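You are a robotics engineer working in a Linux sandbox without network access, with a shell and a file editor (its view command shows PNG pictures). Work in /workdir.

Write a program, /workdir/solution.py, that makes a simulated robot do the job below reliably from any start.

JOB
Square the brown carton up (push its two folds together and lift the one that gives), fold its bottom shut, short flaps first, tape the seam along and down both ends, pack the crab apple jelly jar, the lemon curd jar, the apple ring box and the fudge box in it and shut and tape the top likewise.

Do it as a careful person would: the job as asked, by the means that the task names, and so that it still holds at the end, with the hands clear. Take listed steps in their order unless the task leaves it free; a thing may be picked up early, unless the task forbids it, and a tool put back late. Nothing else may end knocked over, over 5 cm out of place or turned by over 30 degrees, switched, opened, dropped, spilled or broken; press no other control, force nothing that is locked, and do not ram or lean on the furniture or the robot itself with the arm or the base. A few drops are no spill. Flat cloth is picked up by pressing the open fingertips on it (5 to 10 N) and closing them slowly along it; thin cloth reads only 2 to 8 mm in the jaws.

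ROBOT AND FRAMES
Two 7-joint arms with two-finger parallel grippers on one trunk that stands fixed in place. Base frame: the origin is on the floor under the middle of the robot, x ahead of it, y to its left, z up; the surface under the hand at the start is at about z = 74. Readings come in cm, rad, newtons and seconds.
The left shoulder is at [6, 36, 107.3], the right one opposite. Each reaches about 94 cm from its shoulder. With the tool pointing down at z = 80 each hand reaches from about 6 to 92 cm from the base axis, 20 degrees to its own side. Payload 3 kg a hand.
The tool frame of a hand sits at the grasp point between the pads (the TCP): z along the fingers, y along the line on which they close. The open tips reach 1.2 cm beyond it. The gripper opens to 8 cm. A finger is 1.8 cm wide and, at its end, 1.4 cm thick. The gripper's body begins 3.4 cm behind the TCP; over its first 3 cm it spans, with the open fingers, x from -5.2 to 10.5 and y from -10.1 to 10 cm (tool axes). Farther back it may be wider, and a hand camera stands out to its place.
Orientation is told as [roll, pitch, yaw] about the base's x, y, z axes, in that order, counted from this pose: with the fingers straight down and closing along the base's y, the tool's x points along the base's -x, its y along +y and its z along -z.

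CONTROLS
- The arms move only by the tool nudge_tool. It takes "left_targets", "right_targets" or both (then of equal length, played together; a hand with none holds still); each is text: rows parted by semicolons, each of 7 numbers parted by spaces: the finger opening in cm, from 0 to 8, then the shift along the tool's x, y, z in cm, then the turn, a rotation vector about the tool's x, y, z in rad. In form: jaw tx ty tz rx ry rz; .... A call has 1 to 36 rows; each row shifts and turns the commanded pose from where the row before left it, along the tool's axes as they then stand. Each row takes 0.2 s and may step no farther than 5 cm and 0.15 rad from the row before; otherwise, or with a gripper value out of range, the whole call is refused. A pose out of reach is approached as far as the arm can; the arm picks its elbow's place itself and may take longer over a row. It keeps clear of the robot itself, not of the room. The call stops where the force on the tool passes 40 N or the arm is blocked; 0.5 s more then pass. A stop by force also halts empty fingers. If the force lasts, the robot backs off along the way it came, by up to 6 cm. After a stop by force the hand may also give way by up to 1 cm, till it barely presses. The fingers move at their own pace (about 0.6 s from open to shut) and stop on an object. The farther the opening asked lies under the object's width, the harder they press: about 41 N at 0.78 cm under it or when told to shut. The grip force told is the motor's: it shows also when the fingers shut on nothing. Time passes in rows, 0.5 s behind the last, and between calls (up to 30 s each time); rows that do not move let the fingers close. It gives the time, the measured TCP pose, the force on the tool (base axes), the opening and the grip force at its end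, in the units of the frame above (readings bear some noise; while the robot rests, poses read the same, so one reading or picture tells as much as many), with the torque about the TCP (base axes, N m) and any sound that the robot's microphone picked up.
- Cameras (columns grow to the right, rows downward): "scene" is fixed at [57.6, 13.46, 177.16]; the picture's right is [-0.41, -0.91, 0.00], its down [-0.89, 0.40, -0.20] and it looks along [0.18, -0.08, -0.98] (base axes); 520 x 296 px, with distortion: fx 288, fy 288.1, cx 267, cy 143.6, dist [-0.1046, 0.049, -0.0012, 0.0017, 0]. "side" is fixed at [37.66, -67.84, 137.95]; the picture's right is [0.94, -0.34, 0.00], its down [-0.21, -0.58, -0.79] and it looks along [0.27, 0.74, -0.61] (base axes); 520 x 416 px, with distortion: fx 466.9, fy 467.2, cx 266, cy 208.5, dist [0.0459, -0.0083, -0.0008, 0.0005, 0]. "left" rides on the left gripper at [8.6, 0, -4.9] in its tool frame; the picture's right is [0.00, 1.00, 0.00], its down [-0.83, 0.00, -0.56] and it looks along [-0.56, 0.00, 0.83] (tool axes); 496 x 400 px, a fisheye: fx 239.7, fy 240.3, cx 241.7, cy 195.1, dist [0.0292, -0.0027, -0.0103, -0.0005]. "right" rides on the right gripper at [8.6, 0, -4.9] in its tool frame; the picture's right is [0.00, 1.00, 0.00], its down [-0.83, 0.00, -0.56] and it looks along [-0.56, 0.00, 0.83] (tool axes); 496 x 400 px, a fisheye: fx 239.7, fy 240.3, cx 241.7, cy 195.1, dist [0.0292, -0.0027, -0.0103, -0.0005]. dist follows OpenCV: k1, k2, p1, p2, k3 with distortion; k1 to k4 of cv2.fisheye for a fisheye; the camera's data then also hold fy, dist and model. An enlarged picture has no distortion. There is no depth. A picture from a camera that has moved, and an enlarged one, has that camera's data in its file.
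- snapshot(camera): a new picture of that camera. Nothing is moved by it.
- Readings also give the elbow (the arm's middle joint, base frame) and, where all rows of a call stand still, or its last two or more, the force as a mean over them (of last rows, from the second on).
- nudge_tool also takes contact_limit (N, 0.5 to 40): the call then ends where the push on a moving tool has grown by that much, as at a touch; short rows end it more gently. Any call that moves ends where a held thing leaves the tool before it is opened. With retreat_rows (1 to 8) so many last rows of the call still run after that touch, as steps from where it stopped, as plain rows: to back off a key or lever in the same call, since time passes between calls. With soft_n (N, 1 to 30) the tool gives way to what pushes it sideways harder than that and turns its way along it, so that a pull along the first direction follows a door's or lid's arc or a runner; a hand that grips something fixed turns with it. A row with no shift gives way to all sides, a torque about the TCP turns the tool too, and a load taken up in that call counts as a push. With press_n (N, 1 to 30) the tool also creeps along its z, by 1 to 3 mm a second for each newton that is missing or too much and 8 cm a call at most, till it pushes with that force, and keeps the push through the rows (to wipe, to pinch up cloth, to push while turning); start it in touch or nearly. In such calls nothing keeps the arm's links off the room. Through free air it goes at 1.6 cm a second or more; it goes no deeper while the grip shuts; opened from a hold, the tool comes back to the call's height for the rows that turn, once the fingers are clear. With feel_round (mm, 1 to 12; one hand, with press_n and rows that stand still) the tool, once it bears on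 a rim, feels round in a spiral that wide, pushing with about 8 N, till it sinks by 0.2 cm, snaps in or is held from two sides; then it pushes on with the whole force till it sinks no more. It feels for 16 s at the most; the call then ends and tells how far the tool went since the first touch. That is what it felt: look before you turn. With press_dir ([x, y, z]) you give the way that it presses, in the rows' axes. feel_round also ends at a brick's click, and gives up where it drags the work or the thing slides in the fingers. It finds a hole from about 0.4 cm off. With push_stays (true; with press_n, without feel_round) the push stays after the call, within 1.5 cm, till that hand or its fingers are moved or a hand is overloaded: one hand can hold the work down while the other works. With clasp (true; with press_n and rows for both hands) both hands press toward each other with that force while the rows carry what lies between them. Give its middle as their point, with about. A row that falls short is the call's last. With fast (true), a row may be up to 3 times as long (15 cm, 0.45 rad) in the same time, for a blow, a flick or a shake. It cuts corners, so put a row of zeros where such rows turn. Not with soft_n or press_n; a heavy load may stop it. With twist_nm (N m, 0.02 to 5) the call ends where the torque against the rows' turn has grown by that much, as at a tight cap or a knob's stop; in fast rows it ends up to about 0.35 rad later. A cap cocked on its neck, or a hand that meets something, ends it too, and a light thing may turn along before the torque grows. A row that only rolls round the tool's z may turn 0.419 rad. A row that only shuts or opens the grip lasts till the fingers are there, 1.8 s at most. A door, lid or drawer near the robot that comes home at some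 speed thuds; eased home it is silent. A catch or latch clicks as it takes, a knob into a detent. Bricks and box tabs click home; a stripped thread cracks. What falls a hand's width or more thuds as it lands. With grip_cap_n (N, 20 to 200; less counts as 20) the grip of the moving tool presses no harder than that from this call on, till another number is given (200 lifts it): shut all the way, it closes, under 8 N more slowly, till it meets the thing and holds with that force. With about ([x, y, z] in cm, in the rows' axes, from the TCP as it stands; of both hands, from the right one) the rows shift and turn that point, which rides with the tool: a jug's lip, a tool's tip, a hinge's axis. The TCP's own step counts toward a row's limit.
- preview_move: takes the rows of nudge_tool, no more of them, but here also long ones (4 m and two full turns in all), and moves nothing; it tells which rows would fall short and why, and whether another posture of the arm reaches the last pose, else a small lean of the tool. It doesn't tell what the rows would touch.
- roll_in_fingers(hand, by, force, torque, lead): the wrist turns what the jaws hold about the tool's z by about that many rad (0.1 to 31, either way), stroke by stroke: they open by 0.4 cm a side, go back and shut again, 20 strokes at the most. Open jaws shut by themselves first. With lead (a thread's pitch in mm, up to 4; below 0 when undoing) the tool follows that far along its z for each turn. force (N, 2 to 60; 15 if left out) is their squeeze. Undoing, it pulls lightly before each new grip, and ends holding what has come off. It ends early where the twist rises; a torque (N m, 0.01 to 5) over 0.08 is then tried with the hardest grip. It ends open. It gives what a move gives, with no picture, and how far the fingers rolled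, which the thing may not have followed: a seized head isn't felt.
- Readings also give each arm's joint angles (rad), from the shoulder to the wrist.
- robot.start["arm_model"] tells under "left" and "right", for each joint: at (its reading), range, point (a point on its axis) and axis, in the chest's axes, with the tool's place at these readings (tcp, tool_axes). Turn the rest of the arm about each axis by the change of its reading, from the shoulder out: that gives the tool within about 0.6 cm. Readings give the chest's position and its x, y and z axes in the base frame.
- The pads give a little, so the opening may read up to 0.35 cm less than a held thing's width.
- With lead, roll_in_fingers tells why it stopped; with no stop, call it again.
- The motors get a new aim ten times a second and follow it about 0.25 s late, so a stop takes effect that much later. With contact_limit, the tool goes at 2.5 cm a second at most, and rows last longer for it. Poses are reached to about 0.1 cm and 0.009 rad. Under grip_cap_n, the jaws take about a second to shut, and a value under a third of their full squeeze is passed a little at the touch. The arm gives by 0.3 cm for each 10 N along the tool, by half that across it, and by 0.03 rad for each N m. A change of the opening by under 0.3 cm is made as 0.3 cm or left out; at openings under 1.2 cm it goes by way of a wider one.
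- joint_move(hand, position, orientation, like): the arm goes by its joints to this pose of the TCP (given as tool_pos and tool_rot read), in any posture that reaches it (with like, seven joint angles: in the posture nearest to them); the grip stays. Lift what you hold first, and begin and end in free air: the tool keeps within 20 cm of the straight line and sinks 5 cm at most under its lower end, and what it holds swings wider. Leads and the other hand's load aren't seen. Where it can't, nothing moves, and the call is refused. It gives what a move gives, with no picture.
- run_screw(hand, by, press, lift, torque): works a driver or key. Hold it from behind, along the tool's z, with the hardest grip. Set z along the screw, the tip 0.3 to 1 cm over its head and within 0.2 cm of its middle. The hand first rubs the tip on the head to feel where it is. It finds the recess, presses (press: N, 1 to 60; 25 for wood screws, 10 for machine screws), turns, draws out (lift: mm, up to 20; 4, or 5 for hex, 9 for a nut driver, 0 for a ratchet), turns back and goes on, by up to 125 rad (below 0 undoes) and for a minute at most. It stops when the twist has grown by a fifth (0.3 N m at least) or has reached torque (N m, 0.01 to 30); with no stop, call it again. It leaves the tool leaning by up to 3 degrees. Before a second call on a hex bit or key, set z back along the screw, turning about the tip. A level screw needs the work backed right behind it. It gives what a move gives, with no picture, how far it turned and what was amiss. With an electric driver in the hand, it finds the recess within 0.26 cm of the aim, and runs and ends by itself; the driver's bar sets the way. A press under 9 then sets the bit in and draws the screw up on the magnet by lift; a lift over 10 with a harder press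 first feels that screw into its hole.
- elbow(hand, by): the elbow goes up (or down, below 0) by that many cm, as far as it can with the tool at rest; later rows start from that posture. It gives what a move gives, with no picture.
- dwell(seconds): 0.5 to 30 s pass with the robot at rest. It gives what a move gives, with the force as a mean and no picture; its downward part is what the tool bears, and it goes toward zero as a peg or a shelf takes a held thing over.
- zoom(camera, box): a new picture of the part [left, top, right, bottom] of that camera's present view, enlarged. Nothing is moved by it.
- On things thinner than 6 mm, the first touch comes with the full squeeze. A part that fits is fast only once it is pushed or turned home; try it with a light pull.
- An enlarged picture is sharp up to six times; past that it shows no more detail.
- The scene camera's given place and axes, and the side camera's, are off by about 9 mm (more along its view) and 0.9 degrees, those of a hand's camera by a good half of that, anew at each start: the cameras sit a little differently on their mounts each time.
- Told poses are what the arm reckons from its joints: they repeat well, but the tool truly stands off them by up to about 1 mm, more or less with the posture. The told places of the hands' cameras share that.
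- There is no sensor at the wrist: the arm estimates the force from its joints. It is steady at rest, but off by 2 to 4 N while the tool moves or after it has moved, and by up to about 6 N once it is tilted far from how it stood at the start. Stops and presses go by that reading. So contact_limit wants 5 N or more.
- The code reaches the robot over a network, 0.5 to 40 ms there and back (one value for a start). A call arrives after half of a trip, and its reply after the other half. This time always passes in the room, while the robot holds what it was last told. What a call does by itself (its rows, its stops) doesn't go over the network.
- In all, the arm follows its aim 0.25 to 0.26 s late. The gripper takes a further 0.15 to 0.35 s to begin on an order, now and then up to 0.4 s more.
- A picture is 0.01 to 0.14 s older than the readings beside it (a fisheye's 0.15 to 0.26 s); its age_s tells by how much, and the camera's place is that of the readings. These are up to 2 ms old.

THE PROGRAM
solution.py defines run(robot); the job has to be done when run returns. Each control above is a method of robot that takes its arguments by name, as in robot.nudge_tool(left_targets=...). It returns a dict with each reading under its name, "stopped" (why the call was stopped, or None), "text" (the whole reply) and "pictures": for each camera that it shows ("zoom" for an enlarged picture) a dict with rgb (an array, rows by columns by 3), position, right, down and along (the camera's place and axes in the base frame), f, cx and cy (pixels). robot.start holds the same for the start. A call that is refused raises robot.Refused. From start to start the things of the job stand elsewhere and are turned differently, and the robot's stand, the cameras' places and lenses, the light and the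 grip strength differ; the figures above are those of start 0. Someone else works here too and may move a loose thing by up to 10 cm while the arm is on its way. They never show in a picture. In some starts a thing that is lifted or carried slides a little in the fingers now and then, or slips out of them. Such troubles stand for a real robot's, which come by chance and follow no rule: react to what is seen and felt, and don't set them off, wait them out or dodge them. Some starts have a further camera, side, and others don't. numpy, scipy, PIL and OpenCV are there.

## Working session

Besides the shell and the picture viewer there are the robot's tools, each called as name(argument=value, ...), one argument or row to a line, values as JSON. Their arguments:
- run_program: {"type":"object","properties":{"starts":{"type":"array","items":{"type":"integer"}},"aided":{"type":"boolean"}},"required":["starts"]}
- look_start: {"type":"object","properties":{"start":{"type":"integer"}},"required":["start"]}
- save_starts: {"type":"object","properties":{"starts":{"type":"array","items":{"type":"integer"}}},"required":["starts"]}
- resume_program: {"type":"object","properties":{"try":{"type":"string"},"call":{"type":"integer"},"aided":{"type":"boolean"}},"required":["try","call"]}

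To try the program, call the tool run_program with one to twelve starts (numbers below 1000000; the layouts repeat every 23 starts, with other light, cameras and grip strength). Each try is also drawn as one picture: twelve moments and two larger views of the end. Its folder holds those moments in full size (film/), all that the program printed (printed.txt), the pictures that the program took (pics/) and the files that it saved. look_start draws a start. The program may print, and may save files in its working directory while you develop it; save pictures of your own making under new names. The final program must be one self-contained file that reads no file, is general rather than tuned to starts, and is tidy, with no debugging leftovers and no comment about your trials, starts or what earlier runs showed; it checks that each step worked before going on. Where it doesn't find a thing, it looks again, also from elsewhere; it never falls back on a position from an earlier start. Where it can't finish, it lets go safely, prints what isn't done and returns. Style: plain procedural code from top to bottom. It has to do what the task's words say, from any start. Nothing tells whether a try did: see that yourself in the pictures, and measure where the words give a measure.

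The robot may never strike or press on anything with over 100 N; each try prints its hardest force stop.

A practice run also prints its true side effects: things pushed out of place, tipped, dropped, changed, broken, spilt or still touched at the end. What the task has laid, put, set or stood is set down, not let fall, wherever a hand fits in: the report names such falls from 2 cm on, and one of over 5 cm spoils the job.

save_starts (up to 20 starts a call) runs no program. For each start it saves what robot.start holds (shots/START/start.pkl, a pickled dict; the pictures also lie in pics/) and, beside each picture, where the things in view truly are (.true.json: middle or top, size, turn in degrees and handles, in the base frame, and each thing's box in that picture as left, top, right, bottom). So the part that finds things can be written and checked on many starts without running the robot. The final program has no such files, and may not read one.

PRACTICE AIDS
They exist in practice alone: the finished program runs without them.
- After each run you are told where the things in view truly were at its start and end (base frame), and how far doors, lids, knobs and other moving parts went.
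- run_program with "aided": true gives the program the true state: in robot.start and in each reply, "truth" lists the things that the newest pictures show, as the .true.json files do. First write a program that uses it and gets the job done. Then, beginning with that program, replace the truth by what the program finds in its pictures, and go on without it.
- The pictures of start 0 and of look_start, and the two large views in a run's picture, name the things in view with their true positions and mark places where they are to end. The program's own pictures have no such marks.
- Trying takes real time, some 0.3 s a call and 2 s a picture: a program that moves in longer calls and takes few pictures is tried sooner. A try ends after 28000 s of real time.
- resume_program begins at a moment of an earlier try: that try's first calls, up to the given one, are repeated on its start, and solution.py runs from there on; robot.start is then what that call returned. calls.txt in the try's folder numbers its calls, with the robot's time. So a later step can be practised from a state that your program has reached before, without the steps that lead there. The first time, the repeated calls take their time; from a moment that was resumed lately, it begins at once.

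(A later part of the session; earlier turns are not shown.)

```bash
cd /workdir; cat src/dbg.py; cat vis/dry.py; cat src/mk.sh src/final.sh
```

```text
# ---- development only
import pickle, time as _time
from PIL import Image
TRUE = {}; ALL = {}
_print = print
def print(*a):
    # everything goes to a file; only the essentials to the reply
    with open('log.txt', 'a') as f: _print(*a, file=f)
    if str(a[0]).startswith(('Trouble', 'Stopped', 'Not done', 'The ')):
        _said[0] += 1
        if _said[0] < 4 or not str(a[0]).startswith(('Trouble', 'The r', 'The l')): _print('t%.0f' % S['now']['time'], str(a[0]).replace('a move did not finish: ', '')[:90])
def _note_truth(r):
    return {t['name'].replace('brown carton ', ''): t for t in r.get('truth', [])}
_n = [0]
_look = look
def look(*hands):
    real = S['robot']; R = {}
    class Spy:
        Refused = real.Refused
        def dwell(s, **k): return real.dwell(**k)
        def snapshot(s, camera): R[camera] = real.snapshot(camera=camera); return R[camera]
    S['robot'] = Spy()
    try: views = _look(*hands)
    finally: S['robot'] = real
    TRUE.clear()
    for r in R.values(): TRUE.update(_note_truth(r))
    ALL.update(TRUE)
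    _n[0] += 1
    S['dump'] = dict(pics={h: dict(r['pictures'][h]) for h, r in R.items()}, truth=TRUE, poses={h: pose(h) for h in HANDS}, time=S['now']['time'],
                     mount={h: m.copy() for h, m in MOUNT.items()}, table=S.get('table'), at=S['at'], room=S.get('room'))
    dump()
    return views
def dump(**more):
    S['dump'].update(more); pickle.dump(S['dump'], open('look%02d.pkl' % _n[0], 'wb'))
_said = [0]
_call = call
_new = ['']
def call(control, **k):
    r = _call(control, **k); _new[0] += ' '.join(l for l in r['text'].split('\n') if 'heard' in l).replace('heard: ', ' ')
    import sys
    f, names = sys._getframe(1), []
    while f and f.f_code.co_name != 'run': names.append(f.f_code.co_name); f = f.f_back
    with open('joints.txt', 'a') as j:
        _print('t%.0f' % r['time'], '<'.join([n for n in names if n not in ('follow', 'go', 'both', 'attempt')][:3]), *['%s %s p%s F%s g%.2f/%.0f' % (h[0], np.round(r[h + '_joint angles'], 2).tolist(), np.round(pose(h)[0], 1).tolist(), np.int32(force(h)).tolist(), gap(h), r[h + '_grip_force']) for h in HANDS], file=j)
    if r['stopped']: print('  stopped t%.0f' % r['time'], r['stopped'])
    return r
def heard():
    h = _new[0]; _new[0] = ''
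    return h
def log(tag):
    print(tag, 't%.0f' % S['now']['time'], *['%s F%s d%s g%.2f' % (h[0], np.round(force(h)).astype(int).tolist(), np.round(pose(h)[0] - S['cmd'][h][0], 2).tolist(), gap(h)) for h in HANDS], heard())
def true_lying(T):
    if 'back wall' in T and ('left wall' in T or 'right wall' in T):
        w = T.get('left wall') or T['right wall']
        yaw = 90 + wrap(bearing(T['back wall']['axis']), 180)
        th = 180 - T['back wall']['now']
        c = np.array(T['back wall']['centre']) + SHORT / 2 * cos(th) * heading(yaw)
        return np.array([c[0], c[1], yaw, th])
def true_upright(T, guess, hinge):
    e = 'bottom' if hinge > 12 else 'top'
    N = ['%s %s flap' % (k, e) for k in ('left', 'right', 'front', 'back')]
    if not all(n in T for n in N[2:]): return None
    f, b = T[N[2]], T[N[3]]
    c = (np.array(f['pivot']) + b['pivot']) / 2
    yaw = guess[2] + wrap(bearing(f['axis']) - guess[2], 180)
    d = np.array(f['pivot']) - c
    q = np.array([c[0], c[1], yaw, wrap(bearing(d) - yaw - 90, 180), *guess[4:]], float)
    for n in N:
        if n in T:
            k = int(round((bearing(np.array(T[n]['pivot']) - c) - yaw) / 90)) % 4
            q[4 + k] = T[n]['now']
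    return q
_see, _locate, _calibrate, _find_carton, _is_packed = see, locate, calibrate, find_carton, is_packed
def _compare(tag, q, t, extra='', **more):
    dump(kind=tag, true=t, found=q, **more)
    print('look %d t%.0f' % (_n[0], S['now']['time']), tag, np.round(q, 1).tolist(), 'err', None if t is None else np.round(q - t, 1).tolist(), extra, heard())
_merits = []
def find_carton(*a):
    q, m = _find_carton(*a); _merits.append(round(float(m), 2)); return q, m
def see(*guesses):
    _merits.clear()
    try: q, hinge = _see(*guesses)
    except Failed: print('merits', _merits); raise
    _compare('upright' if hinge else 'lying', q, true_upright(TRUE, q, hinge) if hinge else true_lying(TRUE), str(_merits), guess=guesses[0][0], hinge=hinge)
    return q, hinge
def locate(name, views):
    q = _locate(name, views); g = TRUE.get('red tape gun' if name == GUN else name)
    if len(q) == 6:
        print('look %d t%.0f fallen gun' % (_n[0], S['now']['time']), gun_text(gun_frame(q)), '| true', ALL.get('red tape gun') and gun_text(true_gun(ALL['red tape gun'])), heard()); return q
    t = g and (np.array([*g['handles'][0][:2], g['yaw']]) if name == GUN else np.array([*g['centre'][:2], q[2] + wrap(g['yaw'] - q[2], 180) * ('box' in name)]))
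    _compare('gun' if name == GUN else name, q, t, ('tilt %s z %.1f' % (g['tilt'], g['centre'][2] - TABLE) if g and g.get('tilt') else '') + (' size %s' % (S['size'][name],) if name in S['fallen'] else ''), fallen=name in S['fallen']); return q
def calibrate(views):
    q, found = _calibrate(views)
    print('mount', [np.round(m, 2).tolist() for m in MOUNT.values()], 'merit %.2f' % found, 'table', np.array(S['table']))
    _compare('flat', q, true_lying(TRUE)); return q, found


def restore(run, n):
    import glob
    D = pickle.load(open(glob.glob('/workdir/runs/%s*/look%02d.pkl' % (run, n))[0], 'rb'))
    MOUNT.update(D['mount']); S.update({k: D[k] for k in ('table', 'at', 'room')})
    S['jaw'] = {h: 0.0 if S['now'][h + '_grip_force'] > 10 else min(8.0, round(gap(h), 1)) for h in HANDS}
    for h in HANDS: S.setdefault(('green', h), (np.array([-0.2, -0.3]), 140))
    return D
def gun_state(q=None, hinge=0):
    g = _note_truth(S['robot'].snapshot(camera='left')).get('red tape gun')
    if not g: return ''
    p, r = pose('left'); G = r @ GUN_IN_HAND
    H = G.T @ (np.array(g['handles'][0]) - p) + GRIP_AT; C = G.T @ (np.array(g['centre']) - p) + GRIP_AT
    d = C - H
    twist, tilt = bearing(d) - 10.8, math.degrees(math.asin(d[2] / np.linalg.norm(d)))
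    out = 'H%s twist %.1f tilt %.1f' % (np.round(H, 1).tolist(), twist, tilt)
    if q is not None:
        R = rot(UP, twist) @ rot([0, 1, 0], -tilt)
        w = p + G @ (C + R @ (ROLLER_AT - [9.39, 1.79, 0]) - GRIP_AT) - at(q, 0, 0, hinge)
        out += ' roller %.2f %.2f %.2f' % (w @ heading(q[2]), w @ heading(q[2] + 90), w[2])
    return out
def glog(tag, q, hinge):
    f = force('left')
    (p, r), (pc, rc) = pose('left'), S['cmd']['left']
    w = Rot.from_matrix(r @ rc.T).as_rotvec() / 0.0003; B = np.array([heading(q[2]), heading(q[2] + 90), UP])
    print(tag, 'F', np.round(B @ f).astype(int).tolist(), 'd', np.round(B @ (p - pc), 2).tolist(), 'M', np.round(B @ w).astype(int).tolist(), 'g%.2f' % gap('left'), gun_state(q, hinge) if GUN_STATE else '', heard())
GUN_STATE = False


def true_gun(g):
    from scipy.optimize import least_squares
    H, C = np.array(g['handles'][0]), np.array(g['centre'])
    half = (g['foot_top_z'][1] - g['foot_top_z'][0]) / 2 if 'foot_top_z' in g else 2.9
    def res(w):
        R = Rot.from_rotvec(w).as_matrix()
        return [*(R @ [9.39, 1.79, 0] - (C - H)), (R[2, 2] - cos(g.get('tilt', 0))) * 5, abs(R[2]) @ [30.7, 12.5, 5.8] / 2 - half, wrap(bearing(R[:, 0]) - g['yaw']) / 20]
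    best = min((least_squares(res, r.as_rotvec()) for r in Rot.random(25, random_state=1)), key=lambda o: o.cost)
    return H, Rot.from_rotvec(best.x).as_matrix().T
def gun_text(gun):
    return 'H %s yaw/pitch/roll %s' % (np.round(gun[0] - TABLE * UP, 1).tolist(), np.int32(Rot.from_matrix(gun[1].T).as_euler('ZYX', degrees=True)).tolist())
"""dry run of the steps with a kinematic stand-in for the robot"""
exec(open("/workdir/vis/v.py").read())
import inspect
exec(open('/workdir/work/kin.py').read().replace('from lib import *',''),globals())
def seg(a,b,c,d):
    t=np.linspace(0,1,15)[:,None]
    return np.linalg.norm((a+(b-a)*t)[:,None]-(c+(d-c)*t)[None],axis=2).min()
HS=np.array([[0.5,8,-5.6,3.5],[0.5,-8,-5.6,3.5],[2.3,0,-6.5,8.06],[7.96,0,-7,4.9],[3.17,1.97,-17.2,8.5]])
FS=np.array([[-10.7,2.1,2.3,8.67],[-0.6,5.5,0.1,7.5],[-22,0,2,7.5],[0,0,0,6]])
def arm_gap(Ka,Kb,a):
    c=Ka[0]+(HS[:,:3]*[1,1 if a=='left' else -1,1])@Ka[1].T
    u,sd=unit(Kb[2][4]-Kb[2][3]),Kb[3][5]
    sd=unit(sd-u*(sd@u)); w=np.cross(u,sd); sd=sd*(1 if a=='left' else -1)
    d=np.vstack([Kb[2][4]+FS[:,:3]@np.array([u,sd,w]),Kb[2][6]]); r=np.r_[FS[:,3],2.9]
    D=np.linalg.norm(c[:,None]-d[None],axis=2)-HS[:,3,None]-r[None]
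    return round(float(D.min()),1),a[0]+'%d-%d'%np.unravel_index(D.argmin(),D.shape)
exec(open('/workdir/work/col.py').read())
class Fake:
    def __init__(s):
        s.q={h:_M[h]['at'].copy() for h in HANDS}; s.p={h:fk(h,s.q[h])[:2] for h in HANDS}; s.jaw={h:8.0 for h in HANDS}; s.t=0; s.log={}; s.held=None
    def reply(s):
        r={'text':'','stopped':None,'time':s.t}
        for h in HANDS:
            r[h+'_tool_pos']=s.p[h][0]; r[h+'_tool_rot']=Rot.from_matrix(s.p[h][1]@DOWN).as_euler('xyz'); r[h+'_contact_force']=[0,0,0]
            r[h+'_finger_gap']=s.jaw[h] or s.held or 0; r[h+'_grip_force']=0; r[h+'_joint angles']=s.q[h]
        return r
    def dwell(s,seconds): s.t+=seconds; return s.reply()
    def nudge_tool(s,**k):
        st=[f for f in inspect.stack() if f.filename=='sol' and f.function not in('follow','go','both','travel','attempt','press','call','approach','<dictcomp>','<listcomp>')]
        tag=(st[0].function,st[0].lineno) if st else ('?',0)
        R={h:np.array([[float(x) for x in row.split()] for row in k[h+'_targets'].split(';')]) for h in HANDS if h+'_targets' in k}
        L=s.log.setdefault(tag,dict(err=0,m=9,j='',d=(99,''),reach=0,t=0))
        for i in range(len(next(iter(R.values())))):
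            for h,rw in R.items():
                p,r=s.p[h]; s.jaw[h]=rw[i,0]; s.p[h]=(p+r@rw[i,1:4],r@Rot.from_rotvec(rw[i,4:]).as_matrix())
                s.q[h],e=ik(h,*s.p[h],s.q[h],it=25); L['err']=max(L['err'],e)
                m=margin(h,s.q[h])
                if m.min()<L['m']: L['m']=m.min(); L['j']=h[0]+str(m.argmin()+1)
            K={h:fk(h,s.q[h]) for h in HANDS}
            for h in R: L['reach']=max(L['reach'],np.linalg.norm(K[h][2][4]-K[h][2][0]))
            for a,b in(HANDS,HANDS[::-1]):
                L['d']=min(L['d'],arm_gap(K[a],K[b],a))
            if np.linalg.norm(K['left'][0]-K['right'][0])<30: L['hh']=min(L.get('hh',(99,)),hands_gap(s.p['left'],s.p['right'],s.jaw['left'],s.jaw['right']))
            s.t+=0.2; L['t']+=0.2
        s.t+=0.5; return s.reply()
    def joint_move(s,hand,position,orientation,like):
        Q3[hand]=min(like[2],0.97); s.q[hand],e=ik(hand,*s.p[hand],like,it=25); s.t+=2; return s.reply()
    def brief(s,tag=''):
        G={}
        for (f,_),L in s.log.items():
            g=G.setdefault(f,dict(err=0,m=(9,''),d=(99,''),reach=0,hh=(99,)))
            g.update(err=max(g['err'],L['err']),m=min(g['m'],(round(float(L['m']),2),L['j'])),d=min(g['d'],L['d']),reach=max(g['reach'],L['reach']),hh=min(g['hh'],L.get('hh',(99,))))
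        for f,g in G.items():
            if g['err']>0.15 or g['m'][0]<0.2 or g['d'][0]<4.5 or g['reach']>70.8 or g['hh'][0]<1.5: print(tag,f,'err %.1f reach %.1f'%(g['err'],g['reach']),g['m'],g['d'],g['hh'])
        s.log={}
    def show(s,every=False):
        for tag,L in s.log.items():
            if every or L['err']>0.15 or L['m']<0.15 or L['d'][0]<3 or L['reach']>70.5 or L.get('hh',(99,))[0]<1.5:
                print('%-16s %4d err %.1f margin %.2f %s arm-arm %s reach %.1f t %.0f'%(*tag,L['err'],L['m'],L['j'],L['d'],L['reach'],L['t']),L.get('hh',''))
        s.log={}
def log(tag): pass
def glog(*a): pass
Fake.Refused=ZeroDivisionError
def bear_down(h,poses,n): go(h,poses[1])
def force(h): return np.array([0,10*SIDE[h],0.])
def look(*h): return []
def find_carton(views,q,hinge): return np.array(q,float),1.0
def find_gun(views): F.held=2.2; return S['at'][GUN]
def find_good(name,views): F.held=S['size'][name][1]; return S['at'][name]
def is_packed(*a): return True
def is_taped(*a): return True
F=Fake(); setup(F)
if __name__=='__main__':
    X=float(sys.argv[1]); S['table']=(X-9.5,-70,69)
    S['at']={GUN:np.array([75.4,38.2,5]),'fudge box':np.array([76,-50,0.]),'apple ring box':np.array([65.3,31.5,0]),'crab apple jelly jar':np.array([66.1,57,0]),'lemon curd jar':np.array([67.2,-61,0])}
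    Q3W=0.4
    for k in (0,3,6,9): look_round(k)
    F.brief('round')
    rest(swing=0.1)
    q=np.array([*station('flat'),2.]); q=square_up(q); F.held=0.3; q=stand_up(q); F.brief()
    for k in (3,9): look_round(k)
    F.brief('round')
    q=seal(shut(q,ON_FLAPS),ON_FLAPS); F.brief(); F.held=0.3
    q=open_top(turn_over(q))
    for name in GOODS: pack(name,q)
    q=raise_top(q); F.brief()
    q=seal(shut(q,ON_BASE),ON_BASE); F.brief(); print(F.t)
#!/bin/bash
cd /workdir/src; cat a_motion.py b_vision.py b2_find.py c_steps.py dbg.py "$@" > ../solution.py; python3 -m py_compile ../solution.py
#!/bin/bash
# the clean build: no dbg.py, no log lines
cd /workdir/src; cat a_motion.py b_vision.py b2_find.py c_steps.py main.py | grep -v -E '^\s*g?log\(|# DEV' > /workdir/solution.py
cd /workdir; python3 - <<'P'
import re,ast
s=open('solution.py').read()
s=re.sub(r'\n+(# -{20,})', r'\n\n\n\1', s); s=re.sub(r'\n{4,}', '\n\n\n', s).rstrip()+'\n'
open('solution.py','w').write(s); ast.parse(s); print(len(s.split('\n')),'lines, longest',max(map(len,s.split('\n'))))
P
```

```bash
cd /workdir; for r in 080_start140 080_start146; do echo == $r; grep -E "^(near wall|corner|far|cut|touch|steady|tack|Trouble|Stopped)" runs/$r/log.txt | head -70; done; cat work/kin.py
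```

```text
== 080_start140
touch [18.47296508 -3.35       -0.35      ] t374 l F[2, 0, 5] d[0.01, 0.07, 0.51] g2.20 r F[-2, 0, 6] d[0.14, 0.1, 0.28] g4.42  rip
tack t377 l F[2, 0, 3] d[-0.03, 0.06, 0.34] g2.20 r F[-2, 1, 6] d[0.14, 0.11, 0.28] g4.44  rip, rip
steady t386 l F[2, -1, -4] d[-0.06, -0.01, 0.22] g2.20 r F[-3, 0, 8] d[0.15, 0.02, 0.59] g7.99 
near wall F [-2, 0, -4] d [-0.29, -0.03, 0.16] M [-6, 61, -18] g2.25  
corner F [3, 0, -3] d [-0.3, -0.1, 0.14] M [-12, -41, -7] g2.27   rip, rip rip, rip, rip, rip rip, rip, rip
far 2.0 F [5, 0, -3] d [-0.13, -0.14, 0.14] M [-23, -54, 3] g2.48  
cut F [5, 0, -3] d [-0.14, -0.03, 0.19] M [-24, -13, 6] g2.44   snap
steady t500 l F[2, 1, -4] d[-0.08, -0.11, -0.09] g2.20 r F[-2, 0, 10] d[0.06, 0.02, 0.59] g7.92 
near wall F [-2, -1, -3] d [-0.29, 0.03, -0.11] M [11, 43, -22] g2.27  
corner F [1, -2, -3] d [-0.3, -0.14, -0.02] M [19, -50, -17] g2.27   rip, rip rip, rip, rip, rip rip, rip, rip
far 2.0 F [5, 0, -4] d [-0.09, -0.1, 0.04] M [9, -55, -1] g2.46  
cut F [5, -1, -2] d [-0.17, -0.07, 0.04] M [6, -21, 9] g2.44   snap
steady t610 l F[2, 2, -5] d[0.0, -0.06, -0.07] g2.20 r F[-5, -2, 11] d[0.09, 0.07, 0.6] g7.92 
near wall F [-3, 1, -4] d [-0.21, -0.07, -0.24] M [-8, 58, -16] g2.25  
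corner F [2, -1, -5] d [-0.25, -0.16, -0.14] M [22, -55, -7] g2.27   rip, rip rip, rip, rip, rip rip, rip, rip
far 2.0 F [6, -1, -4] d [0.04, -0.06, -0.04] M [12, -61, 14] g2.44  
cut F [6, -1, -3] d [-0.01, -0.09, -0.04] M [13, -24, 7] g2.39   snap
steady t720 l F[3, 1, -3] d[0.07, 0.01, -0.15] g2.20 r F[-1, -1, 9] d[0.04, 0.01, 0.4] g7.98 
near wall F [-2, -1, -3] d [-0.13, -0.04, -0.12] M [2, 63, -10] g2.25  
corner F [2, 0, -3] d [-0.15, -0.07, -0.12] M [15, -28, 8] g2.28   rip, rip rip, rip, rip, rip rip, rip, rip
far 2.3 F [5, -1, -3] d [0.08, 0.05, -0.19] M [0, -41, 13] g2.46  
cut F [5, -2, -2] d [0.03, -0.01, -0.01] M [7, -27, 25] g2.44   snap
steady t830 l F[2, 1, -4] d[-0.15, -0.13, -0.11] g2.20 r F[-5, 0, 12] d[0.04, 0.04, 0.57] g7.98 
near wall F [-1, 0, -4] d [-0.45, 0.17, -0.08] M [9, 54, -28] g2.23  
corner F [3, 0, -2] d [-0.38, -0.14, -0.07] M [19, -50, -19] g2.30   rip, rip rip, rip, rip, rip rip, rip, rip
far 2.9 F [6, -2, -4] d [-0.22, -0.08, -0.06] M [6, -49, -13] g2.53  
cut F [9, -1, -1] d [-0.18, -0.01, 0.1] M [-5, -52, -2] g2.52   snap
steady t940 l F[3, 1, -6] d[0.0, -0.01, -0.04] g2.20 r F[-4, 1, 8] d[0.08, -0.01, 0.37] g7.99 
Trouble: a move did not finish: stopped in row 7 (right hand): the arm was blocked (hand on something outside); the commanded pose is now the measured one
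Stopped: the tape does not run along the seam and down both ends.
== 080_start146
touch [18.60118075 -3.35       -0.35      ] t366 l F[1, 0, 4] d[0.1, 0.02, 0.22] g2.20 r F[0, 1, 7] d[0.13, 0.09, 0.32] g4.40  rip
tack t369 l F[-2, -1, 3] d[0.04, -0.04, 0.3] g2.20 r F[0, 1, 7] d[0.13, 0.09, 0.32] g4.40  rip, rip
steady t377 l F[1, 0, -5] d[0.1, -0.08, -0.05] g2.20 r F[0, -3, 12] d[0.08, 0.03, 0.39] g7.97 
near wall F [-5, -2, -6] d [-0.27, -0.09, 0.02] M [1, 78, -10] g2.23  
corner F [0, 0, -3] d [-0.16, -0.2, -0.02] M [11, -34, -1] g2.29   rip, rip, rip rip, rip, rip, rip rip, rip, rip, rip
far 2.6 F [3, -1, -4] d [0.05, -0.13, -0.01] M [21, -64, 13] g2.45   rip rip
cut F [3, -1, -4] d [-0.0, -0.1, 0.07] M [-3, -23, 11] g2.45   snap
steady t488 l F[3, 0, -5] d[-0.08, 0.05, 0.06] g2.20 r F[-2, -3, 17] d[0.04, 0.1, 0.59] g7.97 
near wall F [-7, 0, -4] d [-0.28, -0.09, 0.05] M [-3, 52, -9] g2.23  
corner F [2, 0, -5] d [-0.21, -0.01, 0.12] M [-2, -58, 21] g2.26   rip rip, rip, rip rip, rip, rip, rip rip, rip, rip, rip
far 1.7 F [5, -1, -3] d [0.07, 0.09, 0.19] M [-6, -66, 22] g2.45   rip rip
cut F [2, 0, -3] d [-0.08, 0.01, 0.19] M [-13, -27, 29] g2.42   snap
Trouble: a move did not finish: stopped in row 5 (left hand): the held thing left the tool; the commanded pose is now the measured one
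Trouble: a hand met something on its way
Trouble: the crab apple jelly jar did not come down where it should
Trouble: a move did not finish: stopped in row 4 (left hand): the held thing left the tool; the commanded pose is now the measured one
touch [18.34204866 -3.35       -0.35      ] t1208 l F[2, 0, 5] d[-0.03, 0.09, 0.4] g2.20 r F[0, 2, 7] d[0.08, 0.03, 0.12] g4.43  rip
tack t1211 l F[0, -1, 2] d[-0.02, -0.03, 0.32] g2.20 r F[0, 2, 8] d[0.07, 0.03, 0.12] g4.46  rip, rip
steady t1221 l F[1, 0, -6] d[-0.02, 0.07, 0.07] g2.20 r F[1, -2, 14] d[0.1, -0.13, 0.43] g7.94 
near wall F [-5, 0, -6] d [-0.23, -0.16, 0.17] M [-15, 57, -11] g2.26   rip
corner F [1, -1, -5] d [-0.12, 0.03, 0.12] M [-16, -41, -4] g2.26   snap, rip, rip rip, rip, rip, rip rip, rip, rip, rip
far 1.7 F [4, -2, -4] d [0.09, 0.03, 0.08] M [3, -63, 20] g2.45   rip rip, snap, rip
cut F [4, 1, -4] d [-0.09, -0.0, 0.27] M [-12, -41, 10] g2.45   snap
steady t1335 l F[1, 1, -6] d[-0.05, -0.04, -0.07] g2.20 r F[-2, -2, 16] d[0.07, 0.07, 0.65] g7.97 
near wall F [-4, 0, -6] d [-0.34, -0.13, 0.02] M [3, 67, -11] g2.23   rip
corner F [3, 1, -5] d [-0.26, -0.03, -0.03] M [-1, -34, -10] g2.29   snap, rip, rip rip, rip, rip, rip rip, rip, rip, rip
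far 2.6 F [5, 0, -5] d [0.01, 0.03, -0.06] M [5, -61, 8] g2.51   rip rip, snap, rip
cut F [7, -2, -3] d [0.05, 0.0, 0.07] M [-4, -39, 9] g2.51   snap
steady t1446 l F[1, 2, -6] d[0.08, 0.01, -0.04] g2.20 r F[-2, -3, 14] d[0.1, -0.08, 0.66] g8.00 
near wall F [-3, -1, -5] d [-0.26, -0.12, 0.11] M [2, 73, 11] g2.26   rip
corner F [0, 0, -5] d [-0.25, -0.13, -0.13] M [4, -43, -6] g2.29   snap, rip, rip rip, rip, rip rip, rip, rip, rip
far 2.6 F [5, -1, -5] d [0.05, -0.04, -0.12] M [20, -55, 13] g2.51   rip rip, snap, rip
cut F [5, -1, -3] d [0.02, 0.0, 0.18] M [-2, -41, 15] g2.51   rip, snap
steady t1558 l F[1, 0, -4] d[-0.09, -0.06, -0.09] g2.20 r F[1, 0, 14] d[0.09, -0.05, 0.63] g8.00 
Trouble: a move did not finish: stopped in row 6 (right hand): the arm was blocked (hand on something outside); the commanded pose is now the measured one
steady t1632 l F[1, 0, -4] d[-0.06, -0.07, -0.25] g2.20 r F[0, -2, 15] d[0.04, -0.04, 0.63] g8.00 
near wall F [-3, -1, -5] d [-0.39, 0.05, -0.2] M [20, 63, -17] g2.23   rip
corner F [1, -2, -4] d [-0.26, -0.07, -0.26] M [35, -30, -8] g2.29   snap, rip, rip rip, rip, rip, rip rip, rip, rip
far 2.6 F [5, -1, -5] d [-0.1, -0.06, -0.21] M [24, -58, -5] g2.51   rip snap, rip
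cut F [8, -1, -4] d [0.03, 0.03, -0.08] M [9, -51, -2] g2.51   snap
steady t1742 l F[0, 0, -5] d[-0.07, 0.04, 0.07] g2.20 r F[-1, -4, 16] d[-0.04, -0.04, 0.46] g7.97 
near wall F [-4, -1, -5] d [-0.31, -0.01, 0.14] M [-18, 76, -8] g2.23   rip, snap, rip
corner F [2, 1, -4] d [-0.2, -0.02, 0.1] M [4, -23, -4] g2.29   snap, rip, rip rip, rip, rip, rip rip, rip, rip
far 2.6 F [4, -1, -4] d [-0.1, -0.03, 0.06] M [-2, -60, 5] g2.51   rip, rip rip, snap, rip
cut F [4, -1, -4] d [-0.09, -0.02, 0.22] M [-7, -28, 10] g2.51   snap
Stopped: the tape does not run along the seam and down both ends.
"""offline arm model"""
import pickle
from lib import *
_st = pickle.load(open('/workdir/shots/0/start.pkl', 'rb'))
AM = _st['arm_model']; CH = np.array([0, 0, 107.31])
Q3 = {'left': 0.0, 'right': 0.0}; Q3W = 0.03
def _rv(a, t):
    K = np.array([[0, -a[2], a[1]], [a[2], 0, -a[0]], [-a[1], a[0], 0]])
    return np.eye(3) + math.sin(t) * K + (1 - math.cos(t)) * K @ K
_M = {h: dict(at=np.array(m['at']), ax=[unit(a) for a in m['axis']], pt=np.array(m['point']), tcp=np.array(m['tcp']), R=np.array(m['tool_axes']).T, rng=np.array(m['range'])) for h, m in AM.items()}
def fk(h, q):
    m = _M[h]; R = np.eye(3); t = np.zeros(3); P = []; A = []
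    for i in range(7):
        P.append(R @ m['pt'][i] + t + CH); A.append(R @ m['ax'][i])
        Ri = _rv(m['ax'][i], q[i] - m['at'][i])
        t = R @ (m['pt'][i] - Ri @ m['pt'][i]) + t; R = R @ Ri
    return R @ m['tcp'] + t + CH, R @ m['R'], np.array(P), np.array(A)
def margin(h, q):
    r = _M[h]['rng']; return np.minimum(q - r[:, 0], r[:, 1] - q)
def ik(h, p, R, q0=None, it=150, centre=0.05):
    m = _M[h]; q = (m['at'] if q0 is None else np.array(q0, float)).copy(); r = m['rng']
    for k in range(it):
        pp, RR, P, A = fk(h, q)
        e = np.r_[(p - pp) / 30, Rot.from_matrix(R @ RR.T).as_rotvec()]
        J = np.vstack([np.cross(A, pp - P).T / 30, A.T])
        Ji = J.T @ np.linalg.inv(J @ J.T + 1e-3 * np.eye(6))
        g = np.exp(-(q - r[:, 0]) / 0.3) - np.exp(-(r[:, 1] - q) / 0.3)
        g[2] -= Q3W * (q[2] - Q3[h])
        dq = Ji @ e + (np.eye(7) - Ji @ J) @ g * (centre * 10 if k < it - 15 else 0)
        n = np.abs(dq).max()
        q = np.clip(q + dq * min(1, 0.25 / (n + 1e-9)), r[:, 0], r[:, 1])
        if n < 1e-4: break
    pp, RR, P, A = fk(h, q)
    return q, np.linalg.norm(p - pp) + 30 * Rot.from_matrix(R @ RR.T).magnitude()
def track(h, poses, q0=None, verbose=True):
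    q = q0; out = []
    for i, (p, R) in enumerate(poses):
        q, e = ik(h, np.array(p, float), R, q, it=150 if i == 0 else 40)
        P = fk(h, q)[2]
        if verbose: print(np.round(p, 1), 'q', np.round(q, 2), 'err %.1f' % e, 'm %.2f' % margin(h, q).min(), 'elbow', np.round(P[3]), 'wrist', np.round(P[4]))
        out.append((q, e))
    return out
```

```bash
cd /workdir; for r in runs/080_*; do echo == $r $(grep -m1 "take_gun" $r/joints.txt >/dev/null; grep "lay_strip" $r/joints.txt | head -1 | grep -o "g2\.[0-9]*/[0-9]*" | head -1); grep -E "^(near wall|corner|far|cut)" $r/log.txt | head -8; done | cut -c1-130
```

```text
== runs/080_start135 g2.19/26
near wall F [-7, 1, -2] d [-0.18, -0.11, -0.23] M [13, 63, 0] g2.25  
corner F [-3, -1, -2] d [-0.08, -0.15, -0.18] M [22, -68, 15] g2.25   rip rip, rip, rip rip, rip, rip, rip rip, rip, rip
far 1.7 F [3, -2, 1] d [0.19, 0.03, -0.09] M [15, -92, 20] g2.37   rip rip
cut F [0, -2, 0] d [0.02, -0.1, 0.0] M [10, -61, -1] g2.34   snap
near wall F [-8, -1, 0] d [-0.48, 0.04, 0.08] M [-22, 84, -8] g2.22   rip
corner F [1, -2, 0] d [-0.31, 0.0, -0.07] M [10, -81, 7] g2.28   snap, rip rip, rip, rip rip, rip, rip, rip rip, rip, rip, rip rip
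far 2.6 F [4, -1, 1] d [-0.08, 0.01, -0.04] M [11, -98, 4] g2.52   rip, rip snap, rip
cut F [4, -1, 3] d [0.04, 0.08, 0.18] M [-16, -74, 4] g2.52   snap
== runs/080_start136 g2.21/39
near wall F [-4, -2, -5] d [-0.43, -0.11, 0.06] M [2, 123, -2] g2.21  
corner F [5, -5, -4] d [0.07, -0.0, -0.08] M [18, -68, 2] g2.21   rip rip, rip, rip, rip rip, rip, rip, rip rip, rip, rip
far 0.0 F [7, -6, -4] d [0.2, 0.19, -0.19] M [15, -108, 14] g2.21   rip, rip rip
cut F [5, -5, -3] d [-0.05, -0.05, 0.05] M [5, -48, 7] g2.23   snap
near wall F [-5, -6, -5] d [-0.45, -0.02, -0.17] M [-8, 99, -22] g2.21   rip
corner F [4, -6, -3] d [-0.08, 0.09, -0.07] M [5, -119, 21] g2.21   snap, rip rip, rip, rip rip, rip, rip, rip rip, rip, rip
far 0.0 F [9, -5, -6] d [0.26, 0.2, -0.07] M [1, -164, 14] g2.23   rip, rip rip, snap, rip
cut F [5, -7, -7] d [0.04, 0.06, -0.13] M [5, -98, 7] g2.26   snap
== runs/080_start137 g2.19/32
near wall F [-10, -2, -4] d [-0.46, -0.12, 0.02] M [12, 104, 4] g2.21  
corner F [-1, -4, -4] d [-0.1, -0.01, -0.08] M [22, -68, 0] g2.23   rip rip, rip, rip rip, rip, rip, rip rip, rip, rip
far 1.1 F [1, -3, -5] d [0.03, 0.11, -0.09] M [11, -114, 10] g2.30   rip, rip rip
cut F [0, -3, -4] d [-0.11, -0.03, -0.07] M [-6, -42, -1] g2.30   snap
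near wall F [-10, -2, -5] d [-0.38, -0.18, -0.04] M [-13, 105, 3] g2.21   rip
corner F [-1, -1, -3] d [0.09, 0.12, -0.21] M [28, -78, 16] g2.23   snap, rip rip, rip, rip rip, rip, rip, rip rip, rip, rip, rip
far 1.1 F [3, 0, -3] d [0.32, 0.14, -0.15] M [17, -137, 42] g2.31   rip, rip rip, snap, rip
cut F [3, -1, -4] d [0.07, 0.07, -0.11] M [-4, -76, 30] g2.31   rip, snap
== runs/080_start138 g2.21/31
near wall F [-7, 1, -5] d [-0.48, -0.03, -0.13] M [21, 97, -29] g2.21  
corner F [4, 0, -5] d [-0.19, -0.12, -0.2] M [31, -70, -24] g2.24   rip rip, rip, rip, rip rip, rip, rip, rip rip, rip, rip, rip
far 0.9 F [7, -1, -4] d [-0.03, -0.07, -0.16] M [19, -112, -9] g2.32   rip, rip rip
cut F [4, -1, -7] d [-0.21, -0.16, -0.09] M [1, -49, -18] g2.32   snap
near wall F [-5, 2, -7] d [-0.41, -0.01, 0.03] M [-15, 83, -11] g2.21   rip
corner F [3, 0, -4] d [-0.07, 0.09, -0.0] M [10, -81, 4] g2.24   snap, rip rip, rip, rip, rip rip, rip, rip, rip rip, rip, rip, ri
far 0.9 F [7, 1, -5] d [0.13, 0.1, -0.15] M [26, -124, 21] g2.35   rip rip, snap, rip
cut F [6, 0, -5] d [-0.04, -0.03, 0.08] M [3, -68, 10] g2.35   snap
== runs/080_start139 g2.20/44
near wall F [-8, 2, -5] d [-0.51, 0.02, -0.18] M [7, 107, -20] g2.20  
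corner F [2, 2, -1] d [-0.03, 0.1, 0.0] M [13, -106, 4] g2.20   rip rip, rip, rip, rip rip, rip, rip, rip rip, rip, rip
far 0.0 F [7, 2, -2] d [0.3, 0.22, -0.11] M [18, -139, 14] g2.20   rip, rip rip
cut F [5, 3, -5] d [0.06, 0.1, -0.13] M [16, -80, 10] g2.22   snap
near wall F [-6, 1, -3] d [-0.44, -0.12, 0.23] M [5, 121, 4] g2.20   rip, snap, rip, snap, rip
corner F [4, 1, -1] d [0.05, 0.19, 0.04] M [25, -108, 26] g2.20   snap, rip rip, rip, rip rip, rip, rip, rip, rip rip, rip, rip ri
far 0.0 F [10, 4, -1] d [0.42, 0.32, -0.1] M [32, -156, 39] g2.22   rip rip, snap, rip
cut F [7, 0, -3] d [0.11, 0.19, -0.19] M [24, -97, 29] g2.23   snap
== runs/080_start140 g2.20/20
near wall F [-2, 0, -4] d [-0.29, -0.03, 0.16] M [-6, 61, -18] g2.25  
corner F [3, 0, -3] d [-0.3, -0.1, 0.14] M [-12, -41, -7] g2.27   rip, rip rip, rip, rip, rip rip, rip, rip
far 2.0 F [5, 0, -3] d [-0.13, -0.14, 0.14] M [-23, -54, 3] g2.48  
cut F [5, 0, -3] d [-0.14, -0.03, 0.19] M [-24, -13, 6] g2.44   snap
near wall F [-2, -1, -3] d [-0.29, 0.03, -0.11] M [11, 43, -22] g2.27  
corner F [1, -2, -3] d [-0.3, -0.14, -0.02] M [19, -50, -17] g2.27   rip, rip rip, rip, rip, rip rip, rip, rip
far 2.0 F [5, 0, -4] d [-0.09, -0.1, 0.04] M [9, -55, -1] g2.46  
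cut F [5, -1, -2] d [-0.17, -0.07, 0.04] M [6, -21, 9] g2.44   snap
== runs/080_start141 g2.21/29
near wall F [-6, 2, -3] d [-0.29, -0.2, -0.21] M [10, 82, -15] g2.23  
corner F [2, 3, -3] d [-0.2, -0.22, -0.16] M [2, -66, 5] g2.25   rip rip, rip, rip rip, rip, rip, rip rip, rip, rip, rip
far 1.1 F [4, 1, -2] d [0.12, -0.0, -0.02] M [15, -92, 6] g2.31   rip rip
cut F [2, 1, -5] d [-0.08, -0.13, -0.05] M [-3, -63, 15] g2.31   snap
near wall F [-5, 1, -4] d [-0.52, 0.13, 0.07] M [-20, 87, -23] g2.21   rip
corner F [2, 1, -2] d [-0.29, 0.09, 0.05] M [6, -73, -6] g2.27   snap, rip rip, rip, rip rip, rip, rip, rip rip, rip, rip, rip
far 1.7 F [4, 2, -4] d [-0.02, 0.05, -0.07] M [8, -103, 1] g2.44   rip, rip rip, snap, rip
cut F [6, 1, -1] d [-0.09, 0.07, 0.14] M [-6, -60, 6] g2.44   snap
== runs/080_start142 g2.21/28
near wall F [-4, 0, -4] d [-0.47, -0.06, -0.14] M [15, 93, -6] g2.21  
corner F [2, -1, -2] d [-0.22, -0.09, -0.18] M [17, -73, 3] g2.25   rip rip, rip, rip rip, rip, rip, rip rip, rip, rip, rip
far 1.1 F [6, -3, -4] d [-0.01, 0.06, -0.11] M [29, -118, 6] g2.37   rip, rip rip
cut F [2, -1, -3] d [-0.09, -0.05, -0.09] M [26, -36, 13] g2.35   snap
near wall F [-5, 0, -4] d [-0.36, -0.02, -0.29] M [-5, 80, -11] g2.23   rip
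corner F [2, -1, -3] d [-0.16, 0.03, -0.23] M [18, -81, -6] g2.28   snap, rip rip, rip, rip, rip rip, rip, rip, rip rip, rip, rip 
far 2.0 F [7, 1, -3] d [0.18, 0.13, -0.08] M [19, -127, 12] g2.42   rip, rip snap, rip
cut F [7, -1, -1] d [0.15, 0.12, -0.01] M [2, -81, 18] g2.42   snap
== runs/080_start143 g2.20/23
near wall F [-8, 3, -8] d [-0.34, -0.08, -0.04] M [17, 89, -12] g2.23  
corner F [0, 2, -6] d [-0.2, -0.13, -0.22] M [16, -29, 0] g2.28   rip rip, rip, rip rip, rip, rip, rip rip, rip, rip
far 2.3 F [4, 4, -6] d [0.03, 0.01, -0.17] M [13, -70, 12] g2.43   rip rip
cut F [2, 2, -5] d [-0.08, -0.07, -0.06] M [11, -26, -4] g2.43   snap
near wall F [-7, 2, -7] d [-0.35, -0.22, 0.07] M [-13, 88, 0] g2.22   rip
corner F [-2, 3, -6] d [-0.13, 0.01, -0.09] M [5, -58, 20] g2.26   snap, rip rip, rip, rip, rip rip, rip, rip, rip rip, rip, rip, 
far 1.7 F [1, 3, -6] d [0.08, 0.1, -0.14] M [-1, -81, 25] g2.44   rip rip, snap, rip
cut F [3, 4, -3] d [0.01, 0.09, 0.09] M [-14, -35, 34] g2.44   snap
== runs/080_start144 g2.19/40
near wall F [-10, 0, -5] d [-0.36, -0.19, 0.13] M [-15, 124, -11] g2.21  
corner F [2, -1, -3] d [0.12, 0.03, 0.09] M [-2, -73, 24] g2.19   rip rip, rip, rip rip, rip, rip, rip rip, rip, rip
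far 0.0 F [5, -2, -4] d [0.35, 0.1, -0.1] M [-1, -117, 33] g2.24   rip, rip rip
cut F [2, -1, -5] d [0.05, -0.02, 0.03] M [-1, -65, 8] g2.24   snap
near wall F [-9, 0, -6] d [-0.33, -0.28, 0.09] M [-26, 115, -7] g2.21   rip
corner F [1, -1, -2] d [0.14, 0.08, 0.21] M [-9, -72, 19] g2.19   snap, rip rip, rip, rip rip, rip, rip, rip rip, rip, rip
far 0.0 F [6, -1, -4] d [0.39, 0.12, 0.09] M [7, -151, 32] g2.27   rip, rip rip, snap, rip
cut F [2, -1, -8] d [0.15, 0.05, -0.04] M [-12, -77, 32] g2.27   snap
== runs/080_start145 g2.21/22
near wall F [-4, 1, -5] d [-0.4, -0.05, 0.11] M [6, 72, -15] g2.24  
corner F [1, 1, -5] d [-0.19, -0.03, 0.07] M [-3, -43, -1] g2.24   rip rip, rip, rip rip, rip, rip, rip rip, rip, rip, rip
far 0.9 F [2, 2, -5] d [-0.05, -0.0, 0.04] M [-1, -69, -4] g2.37   rip rip
cut F [0, 2, -6] d [-0.22, -0.1, 0.11] M [-5, 15, -13] g2.37   snap
near wall F [-5, 0, -6] d [-0.29, -0.08, 0.03] M [0, 92, 2] g2.24   rip
corner F [2, 1, -6] d [-0.23, 0.03, -0.09] M [3, -54, 8] g2.27   snap, rip rip, rip, rip rip, rip, rip, rip rip, rip, rip, rip
far 1.7 F [4, 1, -6] d [-0.04, 0.17, -0.13] M [3, -79, 10] g2.43   rip rip, snap, rip
cut F [3, 1, -5] d [-0.11, 0.14, 0.02] M [4, -56, 22] g2.43   snap
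== runs/080_start146 g2.20/22
near wall F [-5, -2, -6] d [-0.27, -0.09, 0.02] M [1, 78, -10] g2.23  
corner F [0, 0, -3] d [-0.16, -0.2, -0.02] M [11, -34, -1] g2.29   rip, rip, rip rip, rip, rip, rip rip, rip, rip, rip
far 2.6 F [3, -1, -4] d [0.05, -0.13, -0.01] M [21, -64, 13] g2.45   rip rip
cut F [3, -1, -4] d [-0.0, -0.1, 0.07] M [-3, -23, 11] g2.45   snap
near wall F [-7, 0, -4] d [-0.28, -0.09, 0.05] M [-3, 52, -9] g2.23  
corner F [2, 0, -5] d [-0.21, -0.01, 0.12] M [-2, -58, 21] g2.26   rip rip, rip, rip rip, rip, rip, rip rip, rip, rip, rip
far 1.7 F [5, -1, -3] d [0.07, 0.09, 0.19] M [-6, -66, 22] g2.45   rip rip
cut F [2, 0, -3] d [-0.08, 0.01, 0.19] M [-13, -27, 29] g2.42   snap
```

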